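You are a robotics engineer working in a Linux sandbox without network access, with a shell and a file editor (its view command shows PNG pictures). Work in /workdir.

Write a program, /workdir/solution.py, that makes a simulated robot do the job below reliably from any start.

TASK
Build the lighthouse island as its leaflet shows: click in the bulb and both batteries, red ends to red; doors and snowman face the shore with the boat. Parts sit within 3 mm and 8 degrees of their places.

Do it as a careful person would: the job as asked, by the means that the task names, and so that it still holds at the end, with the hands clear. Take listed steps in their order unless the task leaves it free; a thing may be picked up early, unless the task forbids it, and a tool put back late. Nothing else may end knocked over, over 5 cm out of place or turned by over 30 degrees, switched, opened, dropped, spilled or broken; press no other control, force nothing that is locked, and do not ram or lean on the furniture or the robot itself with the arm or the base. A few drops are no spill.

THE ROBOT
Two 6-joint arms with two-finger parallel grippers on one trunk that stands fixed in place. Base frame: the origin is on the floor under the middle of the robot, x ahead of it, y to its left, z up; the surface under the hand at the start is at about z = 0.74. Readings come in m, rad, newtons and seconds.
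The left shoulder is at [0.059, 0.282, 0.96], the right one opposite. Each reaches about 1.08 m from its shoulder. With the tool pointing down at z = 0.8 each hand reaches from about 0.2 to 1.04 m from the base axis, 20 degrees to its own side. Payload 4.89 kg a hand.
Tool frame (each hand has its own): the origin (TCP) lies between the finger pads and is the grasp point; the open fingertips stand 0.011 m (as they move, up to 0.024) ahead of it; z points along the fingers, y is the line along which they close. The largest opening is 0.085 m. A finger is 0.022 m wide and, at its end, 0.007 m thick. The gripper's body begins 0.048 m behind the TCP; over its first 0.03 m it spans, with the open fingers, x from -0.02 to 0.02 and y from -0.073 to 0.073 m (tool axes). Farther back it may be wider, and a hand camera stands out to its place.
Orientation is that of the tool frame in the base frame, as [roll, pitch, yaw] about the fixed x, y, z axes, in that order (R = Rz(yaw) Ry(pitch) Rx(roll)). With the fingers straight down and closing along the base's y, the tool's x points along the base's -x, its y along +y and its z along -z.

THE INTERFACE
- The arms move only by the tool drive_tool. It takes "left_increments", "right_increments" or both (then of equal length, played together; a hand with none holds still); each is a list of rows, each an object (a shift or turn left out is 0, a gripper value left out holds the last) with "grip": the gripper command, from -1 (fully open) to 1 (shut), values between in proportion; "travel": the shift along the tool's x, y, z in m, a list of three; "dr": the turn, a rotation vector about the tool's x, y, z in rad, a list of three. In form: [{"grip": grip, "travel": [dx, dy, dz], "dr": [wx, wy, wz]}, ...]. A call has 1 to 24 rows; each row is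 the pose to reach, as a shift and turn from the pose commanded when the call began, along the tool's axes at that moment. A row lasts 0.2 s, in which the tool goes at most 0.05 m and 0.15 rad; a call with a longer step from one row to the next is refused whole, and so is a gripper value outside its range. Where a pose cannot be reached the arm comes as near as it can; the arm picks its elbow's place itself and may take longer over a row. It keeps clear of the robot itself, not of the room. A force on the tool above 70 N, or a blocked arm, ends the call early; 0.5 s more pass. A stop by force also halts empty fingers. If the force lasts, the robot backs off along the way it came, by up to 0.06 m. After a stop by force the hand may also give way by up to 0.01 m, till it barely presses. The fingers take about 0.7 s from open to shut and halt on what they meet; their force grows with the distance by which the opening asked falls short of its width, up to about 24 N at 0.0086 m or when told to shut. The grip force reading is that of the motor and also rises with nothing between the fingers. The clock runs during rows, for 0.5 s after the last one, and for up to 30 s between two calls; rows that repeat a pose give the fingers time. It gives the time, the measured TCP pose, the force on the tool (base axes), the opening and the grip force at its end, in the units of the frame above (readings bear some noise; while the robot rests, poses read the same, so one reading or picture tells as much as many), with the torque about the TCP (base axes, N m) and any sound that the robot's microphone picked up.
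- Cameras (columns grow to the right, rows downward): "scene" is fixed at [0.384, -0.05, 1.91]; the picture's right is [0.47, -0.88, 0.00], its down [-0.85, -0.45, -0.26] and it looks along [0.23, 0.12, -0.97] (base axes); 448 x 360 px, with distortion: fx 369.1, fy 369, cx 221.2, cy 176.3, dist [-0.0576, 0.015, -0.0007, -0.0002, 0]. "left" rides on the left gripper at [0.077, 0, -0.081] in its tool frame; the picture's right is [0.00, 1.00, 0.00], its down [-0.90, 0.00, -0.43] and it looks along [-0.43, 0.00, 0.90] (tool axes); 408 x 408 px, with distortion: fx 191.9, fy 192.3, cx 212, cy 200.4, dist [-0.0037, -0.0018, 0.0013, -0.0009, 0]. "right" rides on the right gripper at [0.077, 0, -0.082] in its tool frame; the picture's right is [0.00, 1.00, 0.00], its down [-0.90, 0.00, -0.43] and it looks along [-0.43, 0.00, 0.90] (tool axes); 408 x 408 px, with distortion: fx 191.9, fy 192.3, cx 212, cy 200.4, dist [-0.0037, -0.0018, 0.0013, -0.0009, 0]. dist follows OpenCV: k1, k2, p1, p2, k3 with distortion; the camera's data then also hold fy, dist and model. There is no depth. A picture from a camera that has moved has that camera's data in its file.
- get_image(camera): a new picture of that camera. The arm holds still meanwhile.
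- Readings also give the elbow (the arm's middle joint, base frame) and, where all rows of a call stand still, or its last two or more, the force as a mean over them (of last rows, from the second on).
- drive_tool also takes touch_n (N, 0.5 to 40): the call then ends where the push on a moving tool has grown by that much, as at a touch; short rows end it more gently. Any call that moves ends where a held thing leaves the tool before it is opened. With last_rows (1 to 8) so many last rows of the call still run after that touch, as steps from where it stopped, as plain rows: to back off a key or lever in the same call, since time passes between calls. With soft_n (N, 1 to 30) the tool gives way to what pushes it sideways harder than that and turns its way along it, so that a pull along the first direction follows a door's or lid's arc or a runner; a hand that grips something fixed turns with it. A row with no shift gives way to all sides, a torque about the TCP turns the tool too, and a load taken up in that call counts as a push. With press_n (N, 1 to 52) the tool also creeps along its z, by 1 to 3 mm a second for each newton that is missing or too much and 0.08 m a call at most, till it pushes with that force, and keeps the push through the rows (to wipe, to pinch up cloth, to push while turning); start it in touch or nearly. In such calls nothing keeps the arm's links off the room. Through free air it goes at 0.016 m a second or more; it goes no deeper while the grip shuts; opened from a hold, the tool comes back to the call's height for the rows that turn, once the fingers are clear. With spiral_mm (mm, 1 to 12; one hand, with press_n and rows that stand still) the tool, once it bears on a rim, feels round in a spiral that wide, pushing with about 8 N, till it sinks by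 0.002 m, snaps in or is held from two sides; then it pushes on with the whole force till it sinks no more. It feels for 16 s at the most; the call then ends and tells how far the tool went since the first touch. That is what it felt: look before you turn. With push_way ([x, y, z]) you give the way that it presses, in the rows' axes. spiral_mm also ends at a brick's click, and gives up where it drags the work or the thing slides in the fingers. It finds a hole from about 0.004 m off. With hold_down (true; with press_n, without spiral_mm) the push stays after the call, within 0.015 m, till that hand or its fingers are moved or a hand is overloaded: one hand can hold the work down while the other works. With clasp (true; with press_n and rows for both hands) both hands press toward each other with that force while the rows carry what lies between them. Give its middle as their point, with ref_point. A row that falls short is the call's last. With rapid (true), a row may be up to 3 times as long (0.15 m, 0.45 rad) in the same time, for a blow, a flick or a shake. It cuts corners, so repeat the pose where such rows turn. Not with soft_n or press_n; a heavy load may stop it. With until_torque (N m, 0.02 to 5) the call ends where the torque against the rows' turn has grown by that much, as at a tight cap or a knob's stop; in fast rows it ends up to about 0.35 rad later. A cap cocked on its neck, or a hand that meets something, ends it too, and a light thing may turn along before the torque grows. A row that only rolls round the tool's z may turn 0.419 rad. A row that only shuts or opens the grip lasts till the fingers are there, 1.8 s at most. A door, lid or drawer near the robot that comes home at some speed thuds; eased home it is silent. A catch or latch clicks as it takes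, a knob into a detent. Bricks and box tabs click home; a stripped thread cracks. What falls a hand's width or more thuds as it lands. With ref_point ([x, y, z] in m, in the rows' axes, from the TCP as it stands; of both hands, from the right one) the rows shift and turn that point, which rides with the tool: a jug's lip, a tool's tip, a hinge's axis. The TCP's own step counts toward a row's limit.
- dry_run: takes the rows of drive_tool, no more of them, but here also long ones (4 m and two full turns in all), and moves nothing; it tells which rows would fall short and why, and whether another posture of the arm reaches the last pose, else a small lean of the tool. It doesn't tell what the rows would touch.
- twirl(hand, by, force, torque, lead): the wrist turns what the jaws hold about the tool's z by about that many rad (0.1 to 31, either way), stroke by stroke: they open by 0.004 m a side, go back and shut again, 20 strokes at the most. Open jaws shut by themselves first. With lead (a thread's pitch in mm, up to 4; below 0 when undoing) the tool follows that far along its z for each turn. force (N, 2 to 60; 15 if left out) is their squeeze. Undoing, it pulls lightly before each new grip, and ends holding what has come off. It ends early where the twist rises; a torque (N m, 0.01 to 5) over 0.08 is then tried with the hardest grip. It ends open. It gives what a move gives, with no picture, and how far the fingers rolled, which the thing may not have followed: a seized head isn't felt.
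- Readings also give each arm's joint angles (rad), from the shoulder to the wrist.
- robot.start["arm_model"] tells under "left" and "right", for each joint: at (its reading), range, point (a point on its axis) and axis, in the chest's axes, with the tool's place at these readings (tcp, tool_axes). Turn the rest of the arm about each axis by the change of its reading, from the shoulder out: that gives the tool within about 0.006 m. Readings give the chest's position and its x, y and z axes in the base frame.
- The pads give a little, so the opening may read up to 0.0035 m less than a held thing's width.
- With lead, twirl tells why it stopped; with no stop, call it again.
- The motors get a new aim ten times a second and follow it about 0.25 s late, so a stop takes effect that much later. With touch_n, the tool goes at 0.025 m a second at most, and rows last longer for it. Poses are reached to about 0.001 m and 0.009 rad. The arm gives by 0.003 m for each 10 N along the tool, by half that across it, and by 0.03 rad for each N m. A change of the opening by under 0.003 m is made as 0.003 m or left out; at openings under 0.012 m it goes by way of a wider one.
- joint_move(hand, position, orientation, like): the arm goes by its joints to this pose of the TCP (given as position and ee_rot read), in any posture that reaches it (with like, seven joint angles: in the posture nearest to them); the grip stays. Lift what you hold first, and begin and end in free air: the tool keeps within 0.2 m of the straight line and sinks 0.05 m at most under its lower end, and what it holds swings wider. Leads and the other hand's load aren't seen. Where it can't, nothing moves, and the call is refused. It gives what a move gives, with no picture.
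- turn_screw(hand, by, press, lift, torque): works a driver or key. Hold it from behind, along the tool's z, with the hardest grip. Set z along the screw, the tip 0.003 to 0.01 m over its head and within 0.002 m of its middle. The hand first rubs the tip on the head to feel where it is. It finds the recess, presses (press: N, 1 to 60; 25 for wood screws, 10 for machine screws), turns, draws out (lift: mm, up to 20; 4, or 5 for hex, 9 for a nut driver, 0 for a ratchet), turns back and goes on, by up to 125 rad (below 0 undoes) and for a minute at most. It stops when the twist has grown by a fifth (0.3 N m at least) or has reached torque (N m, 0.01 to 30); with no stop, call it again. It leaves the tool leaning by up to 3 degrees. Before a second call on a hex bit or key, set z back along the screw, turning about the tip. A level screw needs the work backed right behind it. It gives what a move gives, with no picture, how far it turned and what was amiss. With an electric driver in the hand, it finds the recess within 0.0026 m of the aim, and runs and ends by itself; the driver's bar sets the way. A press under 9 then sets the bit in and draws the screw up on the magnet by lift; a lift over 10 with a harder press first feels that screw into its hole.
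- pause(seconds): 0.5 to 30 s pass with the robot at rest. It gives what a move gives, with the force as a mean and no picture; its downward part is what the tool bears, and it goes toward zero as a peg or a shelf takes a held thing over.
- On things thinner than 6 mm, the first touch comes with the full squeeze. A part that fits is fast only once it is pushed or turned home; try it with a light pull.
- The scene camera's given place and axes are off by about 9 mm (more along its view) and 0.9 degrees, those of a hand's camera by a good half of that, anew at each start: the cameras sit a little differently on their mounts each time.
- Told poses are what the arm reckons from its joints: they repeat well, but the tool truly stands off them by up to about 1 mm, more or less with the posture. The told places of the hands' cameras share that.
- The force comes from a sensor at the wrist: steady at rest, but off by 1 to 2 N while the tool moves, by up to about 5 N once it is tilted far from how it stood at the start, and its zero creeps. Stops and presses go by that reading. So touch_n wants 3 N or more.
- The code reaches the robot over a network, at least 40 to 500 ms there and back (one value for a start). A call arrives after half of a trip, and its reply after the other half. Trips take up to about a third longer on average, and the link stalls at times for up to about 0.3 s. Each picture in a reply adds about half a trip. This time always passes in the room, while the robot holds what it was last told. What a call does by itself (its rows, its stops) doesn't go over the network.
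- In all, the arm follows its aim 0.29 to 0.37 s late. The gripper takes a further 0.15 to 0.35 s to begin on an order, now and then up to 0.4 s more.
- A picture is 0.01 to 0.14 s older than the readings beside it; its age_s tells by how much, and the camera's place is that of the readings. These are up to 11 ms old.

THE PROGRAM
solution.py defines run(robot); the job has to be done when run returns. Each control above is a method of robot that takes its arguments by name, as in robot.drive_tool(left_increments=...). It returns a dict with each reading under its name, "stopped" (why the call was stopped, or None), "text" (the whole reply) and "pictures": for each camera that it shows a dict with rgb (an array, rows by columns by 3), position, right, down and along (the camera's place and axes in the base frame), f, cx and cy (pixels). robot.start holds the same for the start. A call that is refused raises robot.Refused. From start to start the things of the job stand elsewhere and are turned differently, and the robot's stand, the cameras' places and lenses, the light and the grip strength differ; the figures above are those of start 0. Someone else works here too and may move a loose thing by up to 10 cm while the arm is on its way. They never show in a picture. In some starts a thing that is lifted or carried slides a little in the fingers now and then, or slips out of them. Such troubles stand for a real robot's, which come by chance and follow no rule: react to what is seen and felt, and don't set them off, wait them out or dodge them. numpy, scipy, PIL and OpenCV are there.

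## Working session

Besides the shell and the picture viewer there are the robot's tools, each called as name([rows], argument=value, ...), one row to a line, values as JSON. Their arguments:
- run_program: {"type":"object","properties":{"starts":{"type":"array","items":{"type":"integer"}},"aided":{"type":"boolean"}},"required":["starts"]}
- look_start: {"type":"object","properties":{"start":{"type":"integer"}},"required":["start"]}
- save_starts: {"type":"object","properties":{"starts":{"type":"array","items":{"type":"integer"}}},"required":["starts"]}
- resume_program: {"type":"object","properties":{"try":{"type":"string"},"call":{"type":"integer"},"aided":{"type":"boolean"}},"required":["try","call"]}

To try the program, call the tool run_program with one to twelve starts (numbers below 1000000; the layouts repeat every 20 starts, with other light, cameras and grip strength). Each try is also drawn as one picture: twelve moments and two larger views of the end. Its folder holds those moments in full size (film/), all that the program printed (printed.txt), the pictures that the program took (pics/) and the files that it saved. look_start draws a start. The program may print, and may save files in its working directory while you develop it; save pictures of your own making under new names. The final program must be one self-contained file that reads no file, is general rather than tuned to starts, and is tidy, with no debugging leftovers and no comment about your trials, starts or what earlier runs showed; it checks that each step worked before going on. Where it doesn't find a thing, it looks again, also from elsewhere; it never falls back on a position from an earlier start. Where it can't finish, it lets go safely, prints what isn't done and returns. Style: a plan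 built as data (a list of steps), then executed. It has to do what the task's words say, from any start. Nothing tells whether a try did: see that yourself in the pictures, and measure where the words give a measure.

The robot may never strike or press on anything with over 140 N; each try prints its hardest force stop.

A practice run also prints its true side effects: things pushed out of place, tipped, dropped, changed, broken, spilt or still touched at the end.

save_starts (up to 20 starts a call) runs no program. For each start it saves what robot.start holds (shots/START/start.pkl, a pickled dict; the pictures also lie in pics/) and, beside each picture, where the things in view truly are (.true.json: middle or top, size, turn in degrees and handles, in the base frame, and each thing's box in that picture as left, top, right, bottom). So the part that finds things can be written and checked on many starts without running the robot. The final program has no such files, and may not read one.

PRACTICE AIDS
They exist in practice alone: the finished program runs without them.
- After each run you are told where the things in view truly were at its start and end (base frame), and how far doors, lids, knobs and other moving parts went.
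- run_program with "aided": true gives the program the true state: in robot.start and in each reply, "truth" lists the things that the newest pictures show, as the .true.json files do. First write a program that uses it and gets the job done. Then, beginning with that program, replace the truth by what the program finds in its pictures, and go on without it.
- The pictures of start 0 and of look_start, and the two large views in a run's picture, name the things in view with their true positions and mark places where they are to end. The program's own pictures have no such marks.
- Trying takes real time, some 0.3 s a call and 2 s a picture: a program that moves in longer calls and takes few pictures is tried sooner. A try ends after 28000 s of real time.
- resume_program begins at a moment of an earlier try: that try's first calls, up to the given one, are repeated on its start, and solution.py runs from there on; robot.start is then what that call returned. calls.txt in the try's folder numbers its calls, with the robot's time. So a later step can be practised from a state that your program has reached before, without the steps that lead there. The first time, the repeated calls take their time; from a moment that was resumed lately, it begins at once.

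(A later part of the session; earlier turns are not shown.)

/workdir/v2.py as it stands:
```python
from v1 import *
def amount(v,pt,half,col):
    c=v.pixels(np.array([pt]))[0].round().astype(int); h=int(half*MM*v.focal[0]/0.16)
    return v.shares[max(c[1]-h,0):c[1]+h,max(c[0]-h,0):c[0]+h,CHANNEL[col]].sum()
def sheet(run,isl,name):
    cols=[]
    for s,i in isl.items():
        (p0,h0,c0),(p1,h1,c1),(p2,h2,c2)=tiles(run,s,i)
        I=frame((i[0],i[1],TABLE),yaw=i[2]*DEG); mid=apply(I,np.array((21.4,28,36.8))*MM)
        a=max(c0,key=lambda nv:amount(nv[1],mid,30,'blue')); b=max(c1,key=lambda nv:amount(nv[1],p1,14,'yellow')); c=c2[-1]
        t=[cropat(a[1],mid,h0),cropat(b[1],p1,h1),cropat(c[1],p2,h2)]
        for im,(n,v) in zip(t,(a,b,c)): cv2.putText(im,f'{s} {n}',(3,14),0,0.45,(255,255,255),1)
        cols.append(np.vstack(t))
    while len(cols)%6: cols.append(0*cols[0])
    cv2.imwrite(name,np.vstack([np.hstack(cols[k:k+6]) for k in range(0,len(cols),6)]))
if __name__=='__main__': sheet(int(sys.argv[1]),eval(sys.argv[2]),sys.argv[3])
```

View /workdir/hidden45.png

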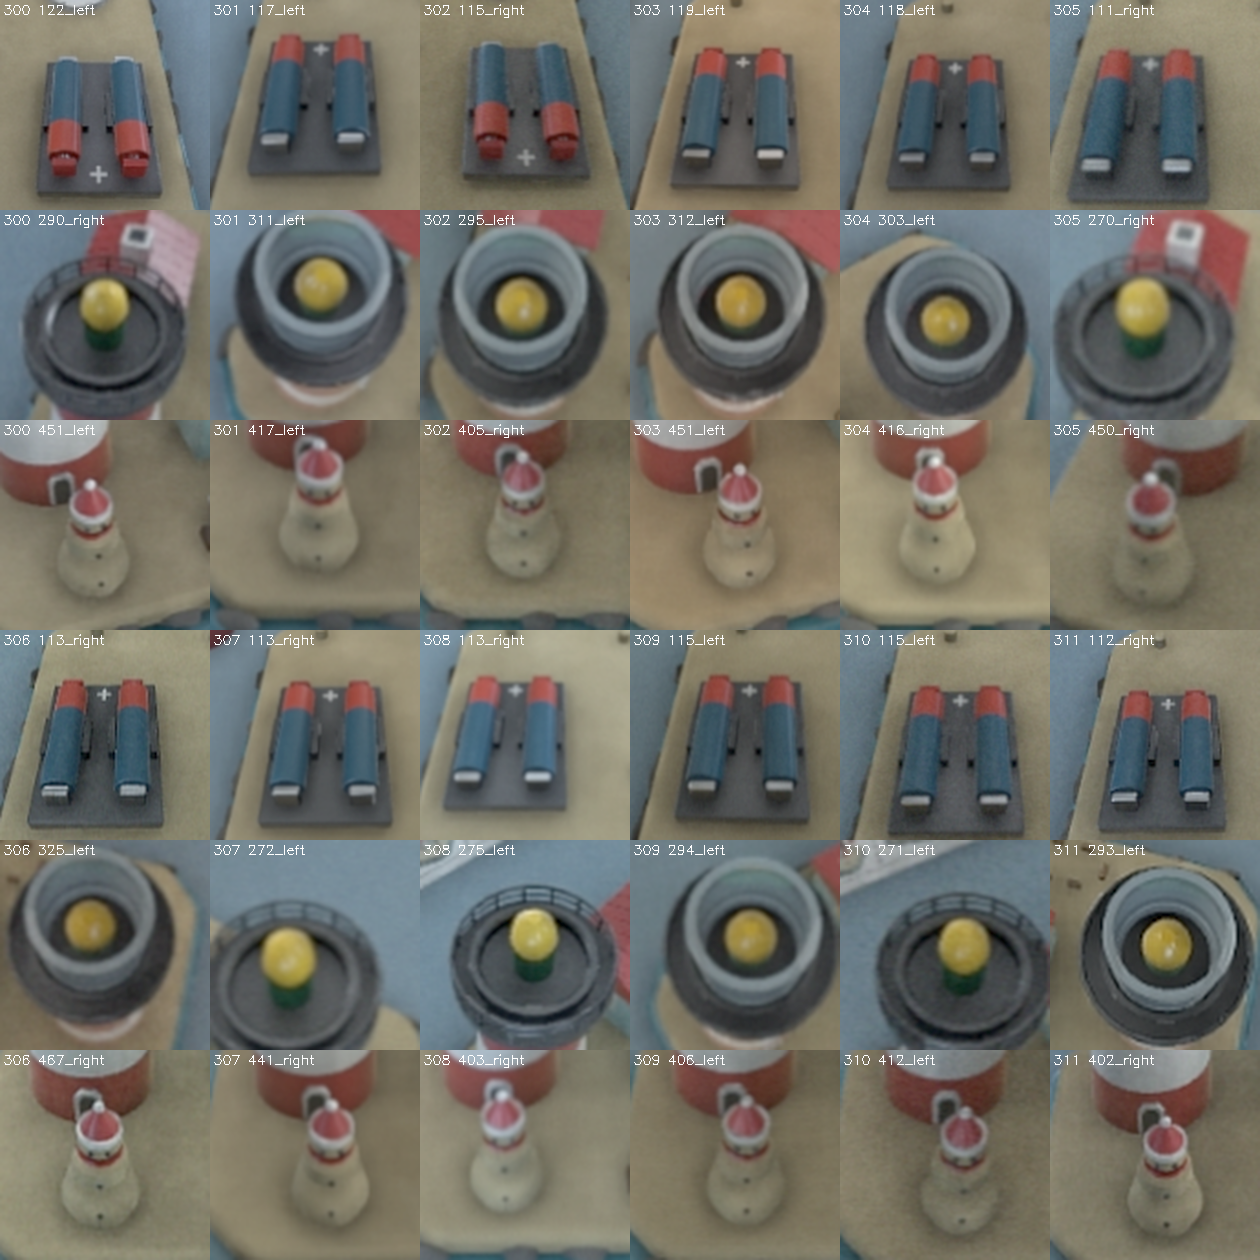

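run_program(starts=[312,313,314,315,316,317,318,319])

```text
start 312: the program ran to its end; ended at 1021 s after 466 calls; force stops 0; side effects: none; picture: runs/046_start312/film.png
truly, at the start (base frame, m): island base middle [0.68, 0.023, 0.761], turned -82.0 degrees; widest tower ring middle [0.504, 0.079, 0.756], turned 132.0 degrees; wide tower ring middle [0.783, 0.327, 0.756], turned 33.0 degrees; medium tower ring middle [0.929, 0.388, 0.756], turned 101.0 degrees; narrow tower ring middle [0.626, 0.216, 0.756], turned -70.0 degrees; narrowest tower ring middle [0.901, 0.285, 0.756], turned -108.0 degrees; lighthouse gallery middle [0.519, 0.191, 0.75], turned 15.0 degrees; lantern pane middle [0.724, 0.219, 0.758], turned -162.0 degrees; lantern dome middle [0.84, 0.159, 0.757], turned -148.0 degrees; keeper cottage middle [0.46, -0.286, 0.759], turned 93.0 degrees; cottage roof middle [0.709, -0.21, 0.762], turned -128.0 degrees; palm trunk middle [0.499, -0.18, 0.776], turned 60.0 degrees; palm crown middle [0.632, -0.402, 0.754], turned 159.0 degrees; palm trunk middle [0.561, -0.309, 0.776], turned 32.0 degrees; palm crown middle [0.847, -0.334, 0.754], turned 108.0 degrees; little rowboat middle [0.792, -0.178, 0.753], turned 89.0 degrees
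truly, at the end (base frame, m): island base middle [0.68, 0.023, 0.761], turned -82.0 degrees; widest tower ring middle [0.687, 0.11, 0.78], turned -82.0 degrees; wide tower ring middle [0.687, 0.109, 0.806], turned 11.0 degrees; medium tower ring middle [0.687, 0.11, 0.832], turned 78.0 degrees; narrow tower ring middle [0.687, 0.11, 0.858], turned 24.0 degrees; narrowest tower ring middle [0.686, 0.11, 0.884], turned -100.0 degrees; lighthouse gallery middle [0.686, 0.109, 0.904], turned 9.0 degrees; lantern pane middle [0.687, 0.11, 0.924], turned -169.0 degrees; lantern dome middle [0.687, 0.109, 0.952], turned -156.0 degrees; keeper cottage middle [0.71, 0.005, 0.783], turned -82.0 degrees; cottage roof middle [0.71, 0.005, 0.817], turned -82.0 degrees; palm trunk middle [0.729, -0.077, 0.8], turned 68.0 degrees; palm crown middle [0.654, -0.081, 0.842], turned 175.0 degrees; palm trunk middle [0.655, -0.081, 0.801], turned 64.0 degrees; palm crown middle [0.729, -0.076, 0.842], turned 124.0 degrees; little rowboat middle [0.635, 0.015, 0.777], turned -83.0 degrees
roof: the roof has slipped
narrow ring: the narrow ring has slipped
bulb: the pane is not as it was seen
The lighthouse island is built.

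start 313: the program ran to its end; ended at 734 s after 378 calls; force stops 0; side effects: none; picture: runs/046_start313/film.png
truly, at the start (base frame, m): island base middle [0.683, 0.009, 0.761], turned -92.0 degrees; widest tower ring middle [0.602, 0.316, 0.756], turned -96.0 degrees; wide tower ring middle [0.703, 0.215, 0.756], turned -132.0 degrees; medium tower ring middle [0.873, 0.389, 0.756], turned 124.0 degrees; narrow tower ring middle [0.468, 0.16, 0.756], turned -132.0 degrees; narrowest tower ring middle [0.88, 0.205, 0.756], turned 52.0 degrees; lighthouse gallery middle [0.523, 0.404, 0.75], turned 123.0 degrees; lantern pane middle [0.493, 0.251, 0.758], turned -47.0 degrees; lantern dome middle [0.871, 0.283, 0.757], turned 26.0 degrees; keeper cottage middle [0.527, -0.051, 0.759], turned -9.0 degrees; cottage roof middle [0.76, -0.275, 0.762], turned 18.0 degrees; palm trunk middle [0.514, -0.155, 0.776], turned -153.0 degrees; palm crown middle [0.659, -0.336, 0.754], turned 77.0 degrees; palm trunk middle [0.91, -0.405, 0.776], turned -129.0 degrees; palm crown middle [0.431, -0.281, 0.754], turned 74.0 degrees; little rowboat middle [0.602, -0.225, 0.753], turned -95.0 degrees
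truly, at the end (base frame, m): island base middle [0.683, 0.009, 0.761], turned -92.0 degrees; widest tower ring middle [0.705, 0.093, 0.78], turned -91.0 degrees; wide tower ring middle [0.705, 0.093, 0.806], turned -149.0 degrees; medium tower ring middle [0.704, 0.093, 0.832], turned 107.0 degrees; narrow tower ring middle [0.705, 0.093, 0.858], turned -134.0 degrees; narrowest tower ring middle [0.705, 0.094, 0.884], turned 35.0 degrees; lighthouse gallery middle [0.705, 0.094, 0.904], turned 91.0 degrees; lantern pane middle [0.705, 0.093, 0.924], turned -49.0 degrees; lantern dome middle [0.705, 0.093, 0.952], turned 9.0 degrees; keeper cottage middle [0.71, -0.014, 0.783], turned -92.0 degrees; cottage roof middle [0.71, -0.015, 0.817], turned 88.0 degrees; palm trunk middle [0.715, -0.098, 0.8], turned -140.0 degrees; palm crown middle [0.715, -0.097, 0.842], turned 114.0 degrees; palm trunk middle [0.642, -0.09, 0.801], turned -101.0 degrees; palm crown middle [0.642, -0.089, 0.842], turned 62.0 degrees; little rowboat middle [0.638, 0.009, 0.777], turned -92.0 degrees
The lighthouse island is built.

start 314: the program ran to its end; ended at 918 s after 433 calls; force stops 0; side effects: none; picture: runs/046_start314/film.png
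truly, at the start (base frame, m): island base middle [0.655, -0.121, 0.761], turned -8.0 degrees; widest tower ring middle [0.714, 0.122, 0.756], turned -126.0 degrees; wide tower ring middle [0.608, 0.026, 0.756], turned -154.0 degrees; medium tower ring middle [0.683, 0.269, 0.756], turned -140.0 degrees; narrow tower ring middle [0.588, 0.185, 0.756], turned 22.0 degrees; narrowest tower ring middle [0.948, 0.169, 0.756], turned 70.0 degrees; lighthouse gallery middle [0.805, 0.163, 0.75], turned 3.0 degrees; lantern pane middle [0.873, 0.132, 0.758], turned 93.0 degrees; lantern dome middle [0.868, 0.303, 0.757], turned 108.0 degrees; keeper cottage middle [0.513, -0.322, 0.759], turned 125.0 degrees; cottage roof middle [0.792, -0.315, 0.762], turned -93.0 degrees; palm trunk middle [0.674, -0.346, 0.776], turned 21.0 degrees; palm crown middle [0.878, -0.285, 0.754], turned 10.0 degrees; palm trunk middle [0.922, -0.392, 0.776], turned -21.0 degrees; palm crown middle [0.918, -0.46, 0.754], turned -35.0 degrees; little rowboat middle [1.056, -0.378, 0.753], turned 42.0 degrees
truly, at the end (base frame, m): island base middle [0.655, -0.121, 0.761], turned -8.0 degrees; widest tower ring middle [0.574, -0.09, 0.78], turned -8.0 degrees; wide tower ring middle [0.574, -0.091, 0.806], turned -162.0 degrees; medium tower ring middle [0.574, -0.091, 0.832], turned -179.0 degrees; narrow tower ring middle [0.574, -0.091, 0.858], turned -2.0 degrees; narrowest tower ring middle [0.574, -0.092, 0.884], turned 32.0 degrees; lighthouse gallery middle [0.574, -0.092, 0.904], turned -23.0 degrees; lantern pane middle [0.574, -0.092, 0.924], turned 79.0 degrees; lantern dome middle [0.575, -0.092, 0.952], turned 69.0 degrees; keeper cottage middle [0.681, -0.096, 0.783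], turned -8.0 degrees; cottage roof middle [0.681, -0.097, 0.817], turned -8.0 degrees; palm trunk middle [0.765, -0.1, 0.8], turned 49.0 degrees; palm crown middle [0.766, -0.099, 0.842], turned 43.0 degrees; palm trunk middle [0.749, -0.173, 0.801], turned 2.0 degrees; palm crown middle [0.75, -0.173, 0.843], turned -9.0 degrees; little rowboat middle [0.65, -0.166, 0.777], turned -9.0 degrees
pane: the pane is not as it was seen
back palm trunk: the palm trunk has slipped
The lighthouse island is built.

start 315: the program ran to its end; ended at 669 s after 367 calls; force stops 0; side effects: none; picture: runs/046_start315/film.png
truly, at the start (base frame, m): island base middle [0.603, -0.027, 0.761], turned -4.0 degrees; widest tower ring middle [0.441, 0.28, 0.756], turned -6.0 degrees; wide tower ring middle [0.735, 0.192, 0.756], turned -109.0 degrees; medium tower ring middle [0.644, 0.288, 0.756], turned 44.0 degrees; narrow tower ring middle [0.726, 0.33, 0.756], turned -120.0 degrees; narrowest tower ring middle [0.832, 0.38, 0.756], turned 172.0 degrees; lighthouse gallery middle [0.585, 0.196, 0.75], turned -26.0 degrees; lantern pane middle [0.82, 0.208, 0.758], turned 92.0 degrees; lantern dome middle [0.696, 0.11, 0.757], turned -2.0 degrees; keeper cottage middle [0.583, -0.325, 0.759], turned -178.0 degrees; cottage roof middle [0.796, -0.238, 0.762], turned 4.0 degrees; palm trunk middle [0.545, -0.149, 0.776], turned 163.0 degrees; palm crown middle [0.77, -0.423, 0.754], turned -95.0 degrees; palm trunk middle [0.788, -0.112, 0.776], turned 162.0 degrees; palm crown middle [0.7, -0.193, 0.754], turned 103.0 degrees; little rowboat middle [0.718, -0.331, 0.753], turned -9.0 degrees
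truly, at the end (base frame, m): island base middle [0.603, -0.027, 0.761], turned -4.0 degrees; widest tower ring middle [0.519, -0.003, 0.78], turned -3.0 degrees; wide tower ring middle [0.519, -0.003, 0.806], turned -127.0 degrees; medium tower ring middle [0.519, -0.003, 0.832], turned 26.0 degrees; narrow tower ring middle [0.519, -0.003, 0.858], turned -137.0 degrees; narrowest tower ring middle [0.519, -0.004, 0.884], turned 143.0 degrees; lighthouse gallery middle [0.519, -0.003, 0.904], turned -45.0 degrees; lantern pane middle [0.519, -0.004, 0.924], turned 74.0 degrees; lantern dome middle [0.519, -0.004, 0.952], turned -21.0 degrees; keeper cottage middle [0.626, 0.0, 0.783], turned -4.0 degrees; cottage roof middle [0.626, 0.0, 0.817], turned -4.0 degrees; palm trunk middle [0.711, 0.003, 0.8], turned 174.0 degrees; palm crown middle [0.701, -0.072, 0.842], turned -54.0 degrees; palm trunk middle [0.7, -0.071, 0.8], turned 174.0 degrees; palm crown middle [0.711, 0.003, 0.842], turned 99.0 degrees; little rowboat middle [0.601, -0.073, 0.777], turned -4.0 degrees
narrow ring: the narrow ring has slipped
The lighthouse island is built.

start 316: the program ran to its end; ended at 724 s after 370 calls; force stops 0; side effects: none; picture: runs/046_start316/film.png
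truly, at the start (base frame, m): island base middle [0.608, -0.03, 0.761], turned -16.0 degrees; widest tower ring middle [0.592, 0.192, 0.756], turned -165.0 degrees; wide tower ring middle [0.763, 0.211, 0.756], turned 66.0 degrees; medium tower ring middle [0.811, 0.302, 0.756], turned -150.0 degrees; narrow tower ring middle [0.5, 0.189, 0.756], turned -120.0 degrees; narrowest tower ring middle [0.621, 0.388, 0.756], turned 34.0 degrees; lighthouse gallery middle [0.997, 0.27, 0.75], turned -148.0 degrees; lantern pane middle [0.536, 0.119, 0.758], turned -3.0 degrees; lantern dome middle [0.69, 0.205, 0.757], turned 82.0 degrees; keeper cottage middle [0.61, -0.215, 0.759], turned 121.0 degrees; cottage roof middle [0.829, -0.337, 0.762], turned -71.0 degrees; palm trunk middle [0.646, -0.317, 0.776], turned -176.0 degrees; palm crown middle [0.719, -0.316, 0.754], turned -93.0 degrees; palm trunk middle [0.465, -0.335, 0.776], turned -159.0 degrees; palm crown middle [0.578, -0.347, 0.754], turned 163.0 degrees; little rowboat middle [0.729, -0.22, 0.753], turned -100.0 degrees
truly, at the end (base frame, m): island base middle [0.608, -0.03, 0.761], turned -16.0 degrees; widest tower ring middle [0.531, 0.011, 0.78], turned -16.0 degrees; wide tower ring middle [0.531, 0.011, 0.806], turned 96.0 degrees; medium tower ring middle [0.531, 0.011, 0.832], turned 176.0 degrees; narrow tower ring middle [0.531, 0.011, 0.858], turned -136.0 degrees; narrowest tower ring middle [0.531, 0.011, 0.884], turned 4.0 degrees; lighthouse gallery middle [0.532, 0.011, 0.904], turned -178.0 degrees; lantern pane middle [0.531, 0.011, 0.924], turned -3.0 degrees; lantern dome middle [0.531, 0.011, 0.952], turned 67.0 degrees; keeper cottage middle [0.636, -0.009, 0.783], turned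 -16.0 degrees; cottage roof middle [0.636, -0.009, 0.817], turned -16.0 degrees; palm trunk middle [0.72, -0.024, 0.8], turned -146.0 degrees; palm crown middle [0.72, -0.026, 0.842], turned -67.0 degrees; palm trunk middle [0.694, -0.094, 0.8], turned -129.0 degrees; palm crown middle [0.692, -0.094, 0.842], turned -170.0 degrees; little rowboat middle [0.596, -0.074, 0.777], turned -16.0 degrees
medium ring: the medium ring is not as it was seen
The lighthouse island is built.

start 317: the program ran to its end; ended at 812 s after 413 calls; force stops 0; side effects: none; picture: runs/046_start317/film.png
truly, at the start (base frame, m): island base middle [0.675, 0.01, 0.761], turned -90.0 degrees; widest tower ring middle [0.591, 0.264, 0.756], turned -144.0 degrees; wide tower ring middle [0.704, 0.197, 0.756], turned -83.0 degrees; medium tower ring middle [0.625, 0.374, 0.756], turned -57.0 degrees; narrow tower ring middle [0.549, 0.05, 0.756], turned 21.0 degrees; narrowest tower ring middle [0.931, 0.289, 0.756], turned 167.0 degrees; lighthouse gallery middle [0.749, 0.336, 0.75], turned 166.0 degrees; lantern pane middle [0.407, 0.403, 0.758], turned -68.0 degrees; lantern dome middle [0.829, 0.301, 0.757], turned 162.0 degrees; keeper cottage middle [0.659, -0.225, 0.759], turned -44.0 degrees; cottage roof middle [0.819, -0.193, 0.762], turned 115.0 degrees; palm trunk middle [0.535, -0.202, 0.776], turned 83.0 degrees; palm crown middle [0.802, -0.369, 0.754], turned -160.0 degrees; palm trunk middle [0.87, -0.438, 0.776], turned -42.0 degrees; palm crown middle [0.675, -0.432, 0.754], turned 38.0 degrees; little rowboat middle [0.821, -0.072, 0.753], turned 55.0 degrees
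truly, at the end (base frame, m): island base middle [0.675, 0.01, 0.761], turned -90.0 degrees; widest tower ring middle [0.693, 0.095, 0.78], turned -89.0 degrees; wide tower ring middle [0.693, 0.095, 0.806], turned -83.0 degrees; medium tower ring middle [0.693, 0.095, 0.832], turned -87.0 degrees; narrow tower ring middle [0.694, 0.095, 0.858], turned 36.0 degrees; narrowest tower ring middle [0.693, 0.095, 0.884], turned 107.0 degrees; lighthouse gallery middle [0.693, 0.094, 0.904], turned 151.0 degrees; lantern pane middle [0.693, 0.095, 0.924], turned -97.0 degrees; lantern dome middle [0.693, 0.095, 0.952], turned 147.0 degrees; keeper cottage middle [0.703, -0.012, 0.783], turned -90.0 degrees; cottage roof middle [0.703, -0.012, 0.817], turned 90.0 degrees; palm trunk middle [0.711, -0.096, 0.8], turned 98.0 degrees; palm crown middle [0.709, -0.097, 0.842], turned -142.0 degrees; palm trunk middle [0.637, -0.09, 0.801], turned -12.0 degrees; palm crown middle [0.637, -0.089, 0.843], turned 64.0 degrees; little rowboat middle [0.629, 0.009, 0.777], turned -90.0 degrees
The lighthouse island is built.

start 318: the program ran to its end; ended at 789 s after 375 calls; force stops 0; side effects: none; picture: runs/046_start318/film.png
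truly, at the start (base frame, m): island base middle [0.682, 0.035, 0.761], turned -93.0 degrees; widest tower ring middle [0.815, 0.282, 0.756], turned 79.0 degrees; wide tower ring middle [0.664, 0.233, 0.756], turned 116.0 degrees; medium tower ring middle [0.726, 0.357, 0.756], turned -173.0 degrees; narrow tower ring middle [0.82, 0.182, 0.756], turned 61.0 degrees; narrowest tower ring middle [0.469, 0.219, 0.756], turned -2.0 degrees; lighthouse gallery middle [1.007, 0.308, 0.75], turned 146.0 degrees; lantern pane middle [0.529, 0.179, 0.758], turned 81.0 degrees; lantern dome middle [0.644, 0.32, 0.757], turned 96.0 degrees; keeper cottage middle [0.645, -0.193, 0.759], turned -89.0 degrees; cottage roof middle [0.441, 0.002, 0.762], turned -29.0 degrees; palm trunk middle [0.878, -0.23, 0.776], turned 151.0 degrees; palm crown middle [0.963, -0.292, 0.754], turned -100.0 degrees; palm trunk middle [0.668, -0.293, 0.776], turned -89.0 degrees; palm crown middle [0.835, -0.413, 0.754], turned -82.0 degrees; little rowboat middle [0.781, -0.21, 0.753], turned -50.0 degrees
truly, at the end (base frame, m): island base middle [0.682, 0.035, 0.761], turned -93.0 degrees; widest tower ring middle [0.705, 0.119, 0.78], turned -92.0 degrees; wide tower ring middle [0.705, 0.118, 0.806], turned 99.0 degrees; medium tower ring middle [0.705, 0.119, 0.832], turned 169.0 degrees; narrow tower ring middle [0.705, 0.119, 0.858], turned 58.0 degrees; narrowest tower ring middle [0.705, 0.119, 0.884], turned -5.0 degrees; lighthouse gallery middle [0.704, 0.119, 0.904], turned 128.0 degrees; lantern pane middle [0.705, 0.119, 0.924], turned 78.0 degrees; lantern dome middle [0.705, 0.119, 0.952], turned 78.0 degrees; keeper cottage middle [0.709, 0.011, 0.783], turned -93.0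 degrees; cottage roof middle [0.709, 0.012, 0.817], turned -93.0 degrees; palm trunk middle [0.64, -0.063, 0.801], turned 163.0 degrees; palm crown middle [0.713, -0.074, 0.842], turned -92.0 degrees; palm trunk middle [0.714, -0.073, 0.8], turned -77.0 degrees; palm crown middle [0.641, -0.064, 0.843], turned -42.0 degrees; little rowboat middle [0.636, 0.036, 0.777], turned -93.0 degrees
The lighthouse island is built.

start 319: the program ran to its end; ended at 704 s after 368 calls; force stops 0; side effects: none; picture: runs/046_start319/film.png
truly, at the start (base frame, m): island base middle [0.536, 0.027, 0.761], turned 22.0 degrees; widest tower ring middle [0.622, 0.28, 0.756], turned -110.0 degrees; wide tower ring middle [0.744, 0.433, 0.756], turned 124.0 degrees; medium tower ring middle [0.437, 0.333, 0.756], turned -176.0 degrees; narrow tower ring middle [0.906, 0.398, 0.756], turned -87.0 degrees; narrowest tower ring middle [0.645, 0.2, 0.756], turned 51.0 degrees; lighthouse gallery middle [0.636, 0.382, 0.75], turned -138.0 degrees; lantern pane middle [0.506, 0.231, 0.758], turned 78.0 degrees; lantern dome middle [0.798, 0.213, 0.757], turned 34.0 degrees; keeper cottage middle [0.447, -0.254, 0.759], turned 100.0 degrees; cottage roof middle [0.761, -0.215, 0.762], turned -121.0 degrees; palm trunk middle [0.522, -0.174, 0.776], turned 65.0 degrees; palm crown middle [0.795, -0.364, 0.754], turned -76.0 degrees; palm trunk middle [0.601, -0.357, 0.776], turned 114.0 degrees; palm crown middle [0.521, -0.445, 0.754], turned -172.0 degrees; little rowboat middle [0.624, -0.129, 0.753], turned 176.0 degrees
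truly, at the end (base frame, m): island base middle [0.536, 0.027, 0.761], turned 22.0 degrees; widest tower ring middle [0.451, 0.011, 0.78], turned 21.0 degrees; wide tower ring middle [0.451, 0.011, 0.806], turned 72.0 degrees; medium tower ring middle [0.451, 0.011, 0.832], turned 146.0 degrees; narrow tower ring middle [0.451, 0.011, 0.858], turned -124.0 degrees; narrowest tower ring middle [0.452, 0.011, 0.884], turned 28.0 degrees; lighthouse gallery middle [0.451, 0.011, 0.904], turned -176.0 degrees; keeper cottage middle [0.546, 0.061, 0.783], turned 22.0 degrees; cottage roof middle [0.547, 0.061, 0.817], turned -158.0 degrees; palm trunk middle [0.621, 0.1, 0.8], turned 88.0 degrees; palm crown middle [0.622, 0.099, 0.842], turned -30.0 degrees; palm trunk middle [0.643, 0.029, 0.801], turned 150.0 degrees; palm crown middle [0.641, 0.028, 0.843], turned -133.0 degrees; little rowboat middle [0.554, -0.015, 0.777], turned 22.0 degrees; sand snowman middle [0.479, -0.046, 0.79], turned 21.0 degrees; longish driftwood stick middle [0.61, -0.636, 0.748], turned -86.0 degrees
The lighthouse island is built.
```

```bash
cd /workdir && sed -n 1130,1690p final.py
```

```text
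    out = np.c_[np.cos(heading), np.sin(heading), 0 * heading]
    across = np.cross(UP, out)
    link = unit(np.cross(z, across))
    knuckle = wrist - WRIST * link
    r, h = (knuckle * out).sum(1), knuckle[:, 2]
    elbow = np.arccos(np.clip((r * r + h * h - UPPER_ARM ** 2 - FOREARM ** 2) / (2 * UPPER_ARM * FOREARM), -1, 1))
    slope = np.arctan2(r, h) - np.arctan2(FOREARM * np.sin(elbow), UPPER_ARM + FOREARM * np.cos(elbow)) + elbow
    bend = slope + np.arctan2(link[:, 2], (link * out).sum(1))
    roll = np.arctan2((np.cross(link, x) * z).sum(1), -(link * x).sum(1))
    forearm = knuckle + SIDESTEP * across
    back = -np.sin(slope)[:, None] * out - np.cos(slope)[:, None] * UP
    links = SHOULDER + np.stack([wrist + 0.04 * z, wrist, wrist - 0.02 * z, knuckle, (knuckle + forearm) / 2, forearm,
                                 forearm + 0.07 * back, forearm + 0.14 * back], 1)
    slack = np.array([elbow - 0.22, 2.76 - elbow, 2.97 - abs(roll), bend + 1, 4.6 - bend, 10 * (r - 0.12),
                      0.9 - abs((z * across).sum(1)), 4 * (np.linalg.norm(links - OTHER_ARM, axis=2).min(1) - 0.27)])
    return np.where(slack.min(0) > 0, (np.maximum(1 - slack / 0.35, 0) ** 2).sum(0), np.inf), roll, links * mirror


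class Relief:
    """The heights of what stands on the table, as maps grown sideways by several margins.

    It is `complete` if it has all the parts, and `inner` gives the corners of an area well off the table's edges.
    Other people's things may stand beside the work area, so a bank is taken to rise there."""
    CELL, CORNER, SHAPE = 2 * MM, np.array([0.1, -0.9]), np.array([700, 900])
    MARGINS = (0, 4, 8, 14)
    LINK = 56

    def __init__(self, bodies, complete, inner):
        self.complete, self.inner = complete, inner
        outside = abs(self.CORNER[1] + self.CELL * np.arange(self.SHAPE[1])) - WORK_HALF_WIDTH
        heights = np.tile(np.where(outside > 0, TABLE + outside, 0).astype(np.float32), (self.SHAPE[0], 1))
        for mesh, pose in bodies:
            points = apply(pose, mesh.coat)
            np.maximum.at(heights, self.cells(points), points[:, 2].astype(np.float32))
        self.maps = {m: cv2.dilate(heights, cv2.getStructuringElement(cv2.MORPH_ELLIPSE, (m + 1, m + 1)))
                     for m in (*self.MARGINS, self.LINK)}

    def cells(self, points):
        return tuple(np.clip(np.round((points[..., k] - self.CORNER[k]) / self.CELL).astype(int), 0, self.SHAPE[k] - 1)
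                     for k in (0, 1))

    def depths(self, points, margins):
        """For each margin, how far the points lie under the grown things."""
        cells = self.cells(points)
        return [self.maps[m][cells] - points[..., 2] for m in margins]

    def crowding(self, clouds):
        """For each cloud of points: a cost for coming near things, infinite if it meets them, and its depth in them."""
        depths = self.depths(clouds, self.MARGINS)
        near = np.array([(depth > -margin * MM / 2).sum(1) for margin, depth in zip(self.MARGINS, depths)])
        meets = (near[0] > 0) | (clouds[:, :, 2].min(1) < TABLE)
        return np.c_[np.where(meets, np.inf, np.log1p(near[1:]).T @ (0.8, 0.4, 0.2)), depths[1].max(1)]

    def room(self, places):
        """How far each place is from the nearest thing."""
        bare = (self.maps[0] == 0).astype(np.uint8)
        return cv2.distanceTransform(bare, cv2.DIST_L2, 5)[self.cells(places)] * self.CELL

    def outside(self, places):
        """How far each place is out of the inner area."""
        return np.linalg.norm(places[:, :2] - np.clip(places[:, :2], *self.inner), axis=1)

    def blocks(self, eye, target):
        line = np.linspace(eye, target + 0.03 * unit(eye - target), 80)
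        return (self.depths(line, [4])[0] > 0).any()


def spread_out(tools, cloud):
    return cloud @ tools[:, :3, :3].transpose(0, 2, 1) + tools[:, None, :3, 3]


# ---------------------------------------------------------------- a hand

class Trouble(Exception):
    """A step did not go as it should; the job looks again and tries anew. `place` is where things may have changed."""

    def __init__(self, what, place=None):
        super().__init__(what)
        self.place = place


class NoWay(Trouble):
    """No path leads the hand to a pose."""


class Missing(Trouble):
    """Something is not to be found, though it has been looked for everywhere."""


@dataclass
class Load:
    """A thing in the fingers: how it lay, the opening on it, its pose in the tool frame and its edges in the camera."""
    thing: Thing
    width: float
    pose: np.ndarray
    outline: Outline


class Hand:
    """An arm. `tool` is its measured pose, in the frame of its pictures, and `aim` the pose last commanded."""
    ROW, LOADED_ROW, TURN = 0.046, 0.03, 0.14
    CRUISE, LOW = TABLE + 0.088, TABLE + 0.03
    EMPTY = 1.5 * MM

    def __init__(self, robot, name):
        self.robot, self.name, self.side = robot, name, 1 if name == "left" else -1
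        self.read_offset, self.mount, self.load, self.clicked = np.zeros(3), np.eye(4), None, False
        self.tried = []
        self.read(robot.start)
        self.aim = self.tool
        self.tint = View(robot.start["pictures"][name], self.mount, self.opening).tint

    def read(self, reply):
        axes = Rotation.from_euler("xyz", reply[self.name + "_ee_rot"]).as_matrix()
        self.tool = frame(reply[self.name + "_position"] + self.read_offset, axes)
        self.opening = reply[self.name + "_width"]
        self.stopped = reply["stopped"]
        self.clicked |= "snap" in reply["text"]

    def look(self):
        picture = self.robot.get_image(camera=self.name)["pictures"][self.name]
        view = View(picture, self.mount, self.opening, self.tint)
        change = 0.3 * (view.tool - self.tool)[:3, 3]
        self.read_offset = self.read_offset + change
        self.tool, self.aim = shifted(self.tool, change), shifted(self.aim, change)
        return view

    def has_slid(self):
        """Whether the fingers have closed on a narrower place of their load."""
        return self.opening < self.load.width - 4 * MM

    def cloud(self, opening=None):
        """Points all over the hand and what it holds, which is taken to hang far down if it has slid."""
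        points = hand_cloud(round((self.opening if opening is None else opening) / MM))
        if not self.load:
            return points
        pose = shifted(self.load.pose, -0.025 * self.has_slid() * self.tool[2, :3])
        return np.r_[points, apply(pose, self.load.thing.kind.mesh.cloud)]

    def costs(self, tools, relief, cloud, lift=0.0):
        """How awkward each pose is; infinite where something is in the way, or it or the way up is out of reach."""
        _, first, same = np.unique(np.round(tools, 4).reshape(-1, 16) + 0.0, axis=0,
                                   return_index=True, return_inverse=True)
        strain, _, links = postures(self.side, tools[first])
        strain[(relief.depths(links, [relief.LINK])[0] > -relief.LINK * MM).any(1)] = np.inf
        strain[links[:, :, 2].min(1) < TABLE + 0.07] = np.inf
        able = np.flatnonzero(np.isfinite(strain))
        raised = tools[first[able]]
        crowding, depth = in_batches(lambda some: relief.crowding(spread_out(some, cloud)), raised, 16).T
        raised[:, 2, 3] += np.maximum(depth + 0.012, lift)
        strain[able] += crowding + postures(self.side, raised)[0]
        return strain[same.ravel()]

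    def path(self, start, goal, relief, cloud):
        """Legs up, over everything and down to the goal, or None.

        Where all things are known, a load is led round them and kept low, so that it cannot fall far."""
        turn, share = wrap(yaw_of(goal) - yaw_of(start)), np.linspace(0, 1, 41)
        way, ends = (goal - start)[:3, 3], np.zeros(len(share))
        far, low = np.linalg.norm(way[:2]), bool(self.load) and relief.complete
        places, leans = start[:3, 3] + np.outer(share, way), np.linspace(lean_of(start), lean_of(goal), len(share))
        if low:
            floor, slope = self.LOW, max(1.1 * far, 0.1)
            ends[[0, -1]] = places[[0, -1], 2] - places[:, 2].min()
            places[:, 2] = places[:, 2].min()
        else:
            floor = np.minimum(self.CRUISE, TABLE + 0.025 + far * np.minimum(share, 1 - share))
            slope = max(1.5 * far, 0.15)
        unstrained = 1 if np.isfinite(postures(self.side, start[None])[0][0]) else len(share) // 3
        for margin, turn in product((14, 4), (turn, turn - np.copysign(2 * np.pi, turn))):
            found = []
            for bow in (0, 0.12, -0.12, 0.25, -0.25):
                bowed = places + np.outer(bow * np.sin(np.pi * share), np.cross(UP, way))
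                tools = np.array(list(map(tool_pose, bowed, yaw_of(start) + share * turn, leans)))
                points, links = spread_out(tools, cloud), postures(self.side, tools)[2]
                need = np.max([ends, floor - points[:, :, 2].min(1), relief.depths(points, [margin])[0].max(1) + 0.012,
                               relief.depths(links, [relief.LINK])[0].max(1) + 0.065], axis=0)
                lift = (need - slope * abs(share[:, None] - share)).max(1)
                tools[:, 2, 3] += lift
                strain, roll, _ = postures(self.side, tools)
                if np.isfinite(strain[unstrained:]).all() and abs(np.diff(roll)).max() < 1:
                    found.append((low * np.mean(lift + 2 * relief.outside(bowed)) + 0.03 * abs(bow), tools))
            if found:
                tools = min(found, key=lambda f: f[0])[1]
                return [[start, tools[0]], list(tools), [tools[-1], goal]]
        return None

    def rows(self, poses):
        """Poses a row apart along a leg, with a soft start and end."""
        steps = [untwist(inverse(a) @ b) for a, b in zip(poses, poses[1:])]
        stride = self.LOADED_ROW if self.load else self.ROW
        times = np.cumsum([0] + [max(np.linalg.norm(s[:3]) / stride, np.linalg.norm(s[3:]) / self.TURN, 1e-6)
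                                 for s in steps])
        count = int(np.ceil(times[-1]))
        rows = []
        for t in (np.arange(count) + 0.5) / count * times[-1] if times[-1] > 0.3 else ():
            k = np.searchsorted(times, t) - 1
            rows.append(poses[k] @ twist(steps[k] * (t - times[k]) / (times[k + 1] - times[k])))
        return rows + [poses[-1]] * int(times[-1] > 0.005)

    def drive(self, rows, opening=None, since=0, **options):
        """Plays the rows, with the opening from row `since` on; tells whether they ran to their end."""
        grip = {} if opening is None else {"grip": float(np.clip(1 - 2 * opening / 0.0856, -1, 1))}
        for first in range(0, len(rows), 24):
            steps = [untwist(inverse(self.aim) @ pose) for pose in rows[first:first + 24]]
            increments = [dict(travel=s[:3].tolist(), dr=s[3:].tolist(), **(grip if k >= since else {}))
                          for k, s in enumerate(steps, first)]
            try:
                self.read(self.robot.drive_tool(**{self.name + "_increments": increments}, **options))
            except self.robot.Refused as refusal:
                raise Trouble(f"the {self.name} arm refused a move: {refusal}") from None
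            self.aim = self.tool if self.stopped else rows[first + len(steps) - 1]
            if self.load and (self.opening < self.EMPTY or "left the tool" in (self.stopped or "")):
                load, self.load = self.load, None
                self.withdraw()
                self.load = load if self.opening > self.EMPTY else None
                raise Trouble(f"the {load.thing.kind.name} has slipped", self.tool[:3, 3])
            if self.stopped:
                return False
        return True

    def arrive(self, rows, opening=None, since=0, **options):
        """Plays the rows in free air. An arm that lags gets time, and what it is then still off is made up."""
        goal = rows[-1]
        for attempt in range(3):
            if not self.drive(rows, opening, since, **options):
                raise Trouble(f"the {self.name} hand was stopped on its way: {self.stopped}", self.tool[:3, 3])
            miss = untwist(inverse(goal) @ self.tool)
            if abs(miss[:3]).max() < 1.6 * MM and abs(miss[3:]).max() < DEG:
                self.aim = goal @ twist(0.2 * miss)
                return
            self.aim = self.tool if attempt else goal
            rows = self.rows([self.aim, goal]) + [goal]
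        if gap(self.tool, goal) > 0.01:
            raise Trouble(f"the {self.name} hand does not get where it should")

    def line(self, *goals):
        """Rows straight from pose to pose."""
        return [row for leg in zip((self.aim, *goals), goals) for row in self.rows(leg)] or [goals[-1]]

    def lower(self, goal, gently):
        """Slowly straight down till it touches or is at the goal."""
        force, stride = (4, 1.1 * MM) if gently else (6, 2 * MM)
        drop = (self.aim - goal)[2, 3]
        heights = np.linspace(drop, 0, 2 + int(abs(drop) / stride))[1:]
        self.drive([shifted(goal, height * UP) for height in heights], touch_n=force)
        on_line = shifted(goal, (self.tool - goal)[2, 3] * UP)
        if self.stopped and gap(self.tool, on_line) < 1.5 * MM:
            self.aim = on_line

    def withdraw(self):
        """Straight up, clear of what has left the fingers."""
        self.drive(self.line(shifted(self.aim, 0.055 * UP)))

    def set_opening(self, opening):
        self.drive([self.aim], opening)

    def let_go(self, wider):
        self.load = None
        self.set_opening(min(self.opening + wider, OPEN))

    def travel(self, goal, relief, opening=None, **options):
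        """To the goal over everything, by way of an easy posture if need be; it ends at rest."""
        before, after = self.cloud(), self.cloud(opening)
        legs = self.path(self.aim, goal, relief, np.r_[before, after])
        if legs is None:
            easy = tool_pose((0.5, 0.2 * self.side, TABLE + 0.3), 0)
            first, second = self.path(self.aim, easy, relief, before), self.path(easy, goal, relief, after)
            if first is None or second is None:
                raise NoWay(f"the {self.name} hand has no way there")
            legs = first + second
        rows = [self.rows(leg) for leg in legs]
        self.arrive(sum(rows, []) + [goal], opening, sum(map(len, rows[:-2])), **options)

    def approach(self, goal, relief):
        """To a goal nearby, slowly and stopping at a touch: level and then down, if that way is clear."""
        level = max(goal[2, 3], self.aim[2, 3])
        start, end = (shifted(pose, (level - pose[2, 3]) * UP) for pose in (self.aim, goal))
        between = np.array([start @ twist(share * untwist(inverse(start) @ end)) for share in np.linspace(0, 1, 20)])
        if (relief.depths(spread_out(between, self.cloud()), [4])[0] > -7 * MM).any():
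            self.travel(goal, relief, touch_n=7)
        else:
            self.arrive(self.line(start, end, goal) + [goal], touch_n=7)

    def turning(self, tools):
        """How far the wrist has to turn to each pose."""
        return abs(postures(self.side, tools)[1] - postures(self.side, self.tool[None])[1])

    def staleness(self, tools):
        """A cost for grasps like those tried before; after several tries it is infinite."""
        like = sum(np.exp(-(((tools - tried) * (2, 2, 2, 40)) ** 2).sum((1, 2))) for tried in self.tried)
        return np.where(like > 2.5, np.inf, 3 * like)

    def vantage(self, target, distance, relief, yaws=None, leans=(0, 12, -12, 24, 36)):
        """The handiest pose from which the camera has the target in its clear field, or None."""
        yaws = np.arange(-165, 180, 15) * DEG if yaws is None else yaws
        aim = LENS[:3, 3] + distance * unit((-0.25, 0, 1))
        tools = np.array([tool_pose((0, 0, 0), yaw, lean * DEG) for yaw in yaws for lean in leans])
        tools[:, :3, 3] = target - tools[:, :3, :3] @ aim
        costs = self.costs(tools, relief, self.cloud(OPEN)) + 2 * abs(lean_of(tools) - leans[0] * DEG)
        costs += 0.4 * self.turning(tools)
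        for k in np.argsort(costs)[:np.isfinite(costs).sum()]:
            if not relief.blocks(apply(tools[k], LENS[:3, 3]), target + 0.03 * UP):
                return tools[k]
        return None


# ---------------------------------------------------------------- what is where

def half_table(side):
    """Places from which pictures cover the left (1) or right (-1) half of the table."""
    return [(x, y * side) for y, xs in ((0.13, (0.46, 0.7, 0.95)), (0.39, (0.95, 0.7, 0.46))) for x in xs]


NEAR_RIM = [(0.3, 0.2), (0.3, -0.2)]


def upright_at(kind, pose, score=0):
    return Thing(kind, kind.upright, pose @ inverse(kind.upright.pose), score)


def distinct(things):
    """Of sightings at one place, the clearest stays."""
    kept = []
    for thing in sorted(things, key=lambda t: -t.score - 0.2 * t.trusted):
        if not any(map(thing.overlaps, kept)):
            kept.append(thing)
    return kept


class Bench:
    """What is known of the table: island, leaflet, loose parts, the parts built in, and which to press or check."""
    FAINT, LIKELY, SURE, PLAIN = 0.16, 0.33, 0.5, 0.7

    def __init__(self):
        self.island = self.leaflet = None
        self.inner = np.array([(0.43, -0.2), (0.75, 0.2)])
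        self.loose = []
        self.hints = []
        self.mistaken = []
        self.shunned = []
        self.built = {}
        self.doubted = set()
        self.unclicked = None

    def undone(self):
        return [step for step in PLAN if step not in self.built or step in self.doubted]

    def tops(self):
        """The built parts that have no other over them."""
        built = [step for step in PLAN if step in self.built]
        return [step for k, step in enumerate(built)
                if all(apart(step.seat, later.seat) > 0.02 for later in built[k + 1:])]

    def seat(self, step):
        """Where the step's part rests when it is let go."""
        return shifted(self.island @ step.seat, step.proud * UP)

    def buildings(self, without=None):
        return [(step.kind.mesh, self.island @ pose) for step, pose in self.built.items() if step is not without]

    def fixtures(self):
        bodies = [] if self.leaflet is None else [(LEAFLET, self.leaflet)]
        if self.island is not None:
            bodies += [(SEA, self.island), (ISLAND.mesh, self.island), *self.buildings()]
        return bodies

    def bodies(self, without=None):
        return self.fixtures() + [thing.body for thing in self.loose if not (without and thing.overlaps(without))]

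    def relief(self, without=None, also=()):
        return Relief([*self.bodies(without), *also], sum(self.lacking(0).values()) <= 1, self.inner)

    def perched(self):
        """The room that the next part would take up if it is lost because it has dropped on its seat."""
        return [(step.kind.mesh, shifted(self.seat(step), 0.015 * UP)) for step in self.undone()[:1]
                if step not in self.built and step.kind in self.lacking(self.SURE)]

    def widen(self):
        """Takes the table to reach as far to the sides as parts lie on it."""
        sides = [thing.spot[1, 3] for thing in self.loose if thing.score > self.SURE]
        self.inner[:, 1] = max(min(sides + [-0.25]) + 0.05, -0.42), max(sides + [0.25]) - 0.05

    def lacking(self, score):
        """How many parts of each kind are neither built in nor seen so clearly."""
        needed = Counter(step.kind for step in PLAN if step not in self.built)
        return needed - Counter(thing.kind for thing in self.loose if thing.score > score)

    def forget(self, thing):
        self.loose = [other for other in self.loose if not other.overlaps(thing)]

    def loosen(self, step, pose):
        """A built part that has to be set in anew."""
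        del self.built[step]
        thing = upright_at(step.kind, pose, self.SURE)
        self.add([thing])
        return thing

    def neighbours(self, thing):
        """What stands close round a thing: loose parts, and then, if it lies on the sand, built ones to take off."""
        for other in sorted(self.loose, key=lambda t: apart(t.spot, thing.spot)):
            if 0.008 < apart(other.spot, thing.spot) < 0.1:
                yield other
        for step in sorted(self.tops(), key=lambda s: apart(self.seat(s), thing.spot)):
            if abs(thing.spot[2, 3] - SAND) < 0.015 and not step.proud and apart(self.seat(step), thing.spot) < 0.1:
                yield self.loosen(step, self.island @ self.built[step])

    def refuted(self, thing):
        """Whether such a sighting has come to nothing twice."""
        return sum(other.kind is thing.kind and other.overlaps(thing) for other in self.mistaken) > 1

    def add(self, things):
        self.loose = distinct([thing for thing in self.loose + things
                               if thing.trusted or thing.score > (self.PLAIN if self.refuted(thing) else self.LIKELY)])

    def notice(self, view, fallen=False, stray=None):
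        """Drops what the picture shows to be gone, and adds the parts still needed, and the stray kind, that it shows.

        If parts may have fallen, the lacking ones are looked for in every way that they can lie, also on the island."""
        covers, found = self.fixtures(), []
        for thing in self.loose:
            points = apply(thing.pose, thing.kind.mesh.cloud[::5])
            if gap(thing.spot, view.pose) < 0.4 and view.sees(points).all() and view.sees(
                    points + MM * UP, self.bodies(thing)).mean() > 0.9:
                again = sharpen([view], thing, covers)
                if again.score < 0.2:
                    self.forget(thing)
                else:
                    found.append(again)
        self.add(found)

        def wanted(places):
            free = (np.linalg.norm(places - view.eye, axis=1) < 0.5) & (abs(places[:, 1]) < WORK_HALF_WIDTH + 0.01)
            on_island = (abs(apply(inverse(self.island), places)[:, :2]) < (0.13, 0.07)).all(1)
            free &= on_island == (places[:, 2] > SAND - MM)
            for thing in self.loose:
                free &= ~thing.spans(places) | (thing.score < self.SURE)
            free[free] = view.sees(places[free] + 8 * MM * UP, covers)
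            return free

        kinds = dict.fromkeys(step.kind for step in PLAN if step not in self.built or step.kind is stray)
        lost = [*self.lacking(self.SURE), stray] if fallen else []
        found = [sharpen([view], thing, covers) for kind in kinds
                 for rest, level in (product(kind.rests, (TABLE, SAND)) if kind in lost else [(kind.rests[0], TABLE)])
                 for thing in guesses(view, kind, rest, level, wanted)]
        self.add(found)
        for kind in set(lost):
            self.hints += distinct([thing for thing in found if thing.kind is kind and thing.score > self.FAINT])

    def nearest(self, kind):
        """The loose part of the kind that lies nearest to the island, or None."""
        return min((t for t in self.loose if t.kind is kind), key=lambda t: gap(t.spot, self.island), default=None)

    def hint(self, kind, least):
        """The place where faint sightings of the kind that nothing accounts for add up most, if to the least."""
        def weight(hint):
            return hint.score + sum(other.score for other in hints if other.overlaps(hint))

        hints = [hint for hint in self.hints
                 if hint.kind is kind and not self.refuted(hint) and not any(map(hint.overlaps, self.loose))]
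        return max((hint for hint in hints if weight(hint) > hint.score + least), key=weight, default=None)

    def free_spots(self, near):
        """Free places on the table within easy reach, well apart, the roomiest and nearest first."""
        (x0, y0), (x1, y1) = self.inner
        places = np.mgrid[x0:x1:0.02, y0:y1:0.02, 0:1].reshape(3, -1).T + TABLE * UP
        room = self.relief().room(places)
        merit = np.minimum(room, 0.12) - 0.15 * np.linalg.norm(places - near, axis=1) - 0.2 * abs(places[:, 0] - 0.52)
        spots = []
        for place in places[room > 0.06][np.argsort(-merit[room > 0.06])]:
            if all(gap(frame(place), spot) > 0.07 for spot in spots + self.shunned[-3:]):
                spots.append(frame(place))
        return spots


# ---------------------------------------------------------------- ways to take and set down

Route = namedtuple("Route", "cost hand thing grip grasp goal slack")
FINGER_HALF, SLACK, RELEASE = 11, 14 * MM, 7 * MM


@lru_cache(maxsize=None)
def grasps(grip):
    """The tool poses of a grip, in the frame of the part's spot. Tips that a lean lifts far reach farther ahead."""
    tools = []
    for yaw, lean in product(grip.yaws, np.array(grip.leans) * DEG):
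        x, y, z = grip.tips
        z -= grip.past * np.cos(lean)
        rise = max(0, grip.floor + FINGER_HALF * abs(np.sin(lean)) - z)
        if rise < 3.5 or not grip.final:
            ahead = grip.past * np.sin(lean) + (0 if rise < 3.5 else rise / np.tan(lean))
            place = apply(frame((x, y, z), yaw=yaw * DEG), (ahead, 0, rise))
            tips = tool_pose(place * MM, yaw * DEG, lean)
            tools.append(tips @ frame((0, 0, -tip_length(grip.width * MM))))
    return np.array(tools)


def jaw_cloud(grip, wider):
    return np.r_[hand_cloud(round(grip.width)), hand_cloud(round(min(grip.width * MM + wider, OPEN) / MM))]


def routes(hands, thing, grips, goals, relief):
    """The best way for each hand and grip to bring the thing into one of the goal poses."""
    for hand, grip in product(hands if len(goals) else (), grips):
        taking = thing.spot @ grasps(grip)
        roll, taking = abs(taking[:, 2, 1]), np.array(list(map(levelled, taking)))
        wide, narrow = (hand.costs(taking, relief, jaw_cloud(grip, slack), 0.05) for slack in (SLACK, RELEASE))
        first = np.minimum(wide, narrow + 3) + 3 * abs(lean_of(taking)) + hand.staleness(taking)
        first += 0.2 * hand.turning(taking) + np.where(roll < 0.45, 15 * roll, np.inf)
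        setting = np.array(goals)[:, None] @ inverse(thing.rest.pose) @ grasps(grip)
        goal, grasp = np.nonzero(np.isfinite(first) & (abs(setting[..., 2, 1]) < 0.02))
        if not len(goal):
            continue
        setting = setting[goal, grasp]
        costs = first[grasp] + hand.costs(setting, relief, jaw_cloud(grip, RELEASE), 0.04)
        costs += 0.3 * abs(postures(hand.side, setting)[1] - postures(hand.side, taking)[1][grasp])
        costs += 2 * max(0, -hand.side * thing.spot[1, 3]) + (0 if grip.final else 2 + 2 * lean_of(setting) ** 2)
        costs += np.linalg.norm((setting - thing.spot)[:, :2, 3], axis=1)
        best, k = costs.argmin(), grasp[costs.argmin()]
        if np.isfinite(costs[best]):
            slack = SLACK if wide[k] < narrow[k] + 3 else RELEASE
            yield Route(costs[best], hand, thing, grip, grasps(grip)[k], goals[goal[best]], slack)


def removals(hands, thing, goals, relief):
    """The ways to bring the thing into one of the goal poses by any grip, and from any side if it lies on its head."""
    turns = circle(thing.rest.turns or 12) if thing.rest.onward else [0]
    turned = [replace(thing, spot=thing.spot @ frame(yaw=yaw)) for yaw in turns]
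    return [route for each in turned for route in routes(hands, each, each.rest.grips, goals, relief)]


def rightings(hands, thing, spots, relief):
    """The ways to put a fallen thing down on one of the spots, as upright as can be."""
    spots = [spot @ frame(yaw=yaw) for spot in spots for yaw in circle(12)]
    for pose in thing.rest.onward:
        found = removals(hands, thing, spots @ pose, relief)
        if found:
            return found
    return []


# ---------------------------------------------------------------- the plan

# Where a part that lands on a rim is tried next, in mm along and across the camera's line of sight.
ALONG_FIRST = ((0, 0), (-1.3, 0), (1.3, 0), (0, 1.2), (0, -1.2), (-2.6, 0), (2.6, 0),
               (1.5, 1.6), (-1.5, -1.6), (1.5, -1.6), (-1.5, 1.6), (3.9, 0), (-3.9, 0))
ACROSS_FIRST = ((0, 0), (0, 1.2), (0, -1.2), (1.3, 0), (-1.3, 0), (0, 2.3), (0, -2.3),
                (1.5, 1.6), (-1.5, -1.6), (1.5, -1.6), (-1.5, 1.6), (2.6, 0), (-2.6, 0))


@dataclass(frozen=True, eq=False)
class Step:
    """A part, its place on the island, and the step it stands on.

    One that clicks in first rests `proud` above its place. From `drop` above that, a part glides home by itself."""
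    name: str
    kind: Kind
    at: tuple
    on: str = None
    proud: float = 0
    drop: float = 3.2 * MM
```

```bash
cd /workdir && python v2.py 46 "{312:(.68,.023,-82),313:(.683,.009,-92),314:(.655,-.121,-8),315:(.603,-.027,-4),316:(.608,-.03,-16),317:(.675,.01,-90),318:(.682,.035,-93),319:(.536,.027,22)}" hidden46.png; ls runs/046_start319/pics | tail -24 | grep png
```

```text
386_right.png
388_right.png
391_right.png
394_right.png
397_right.png
401_right.png
403_right.png
405_right.png
408_left.png
410_left.png
412_left.png
414_left.png
```

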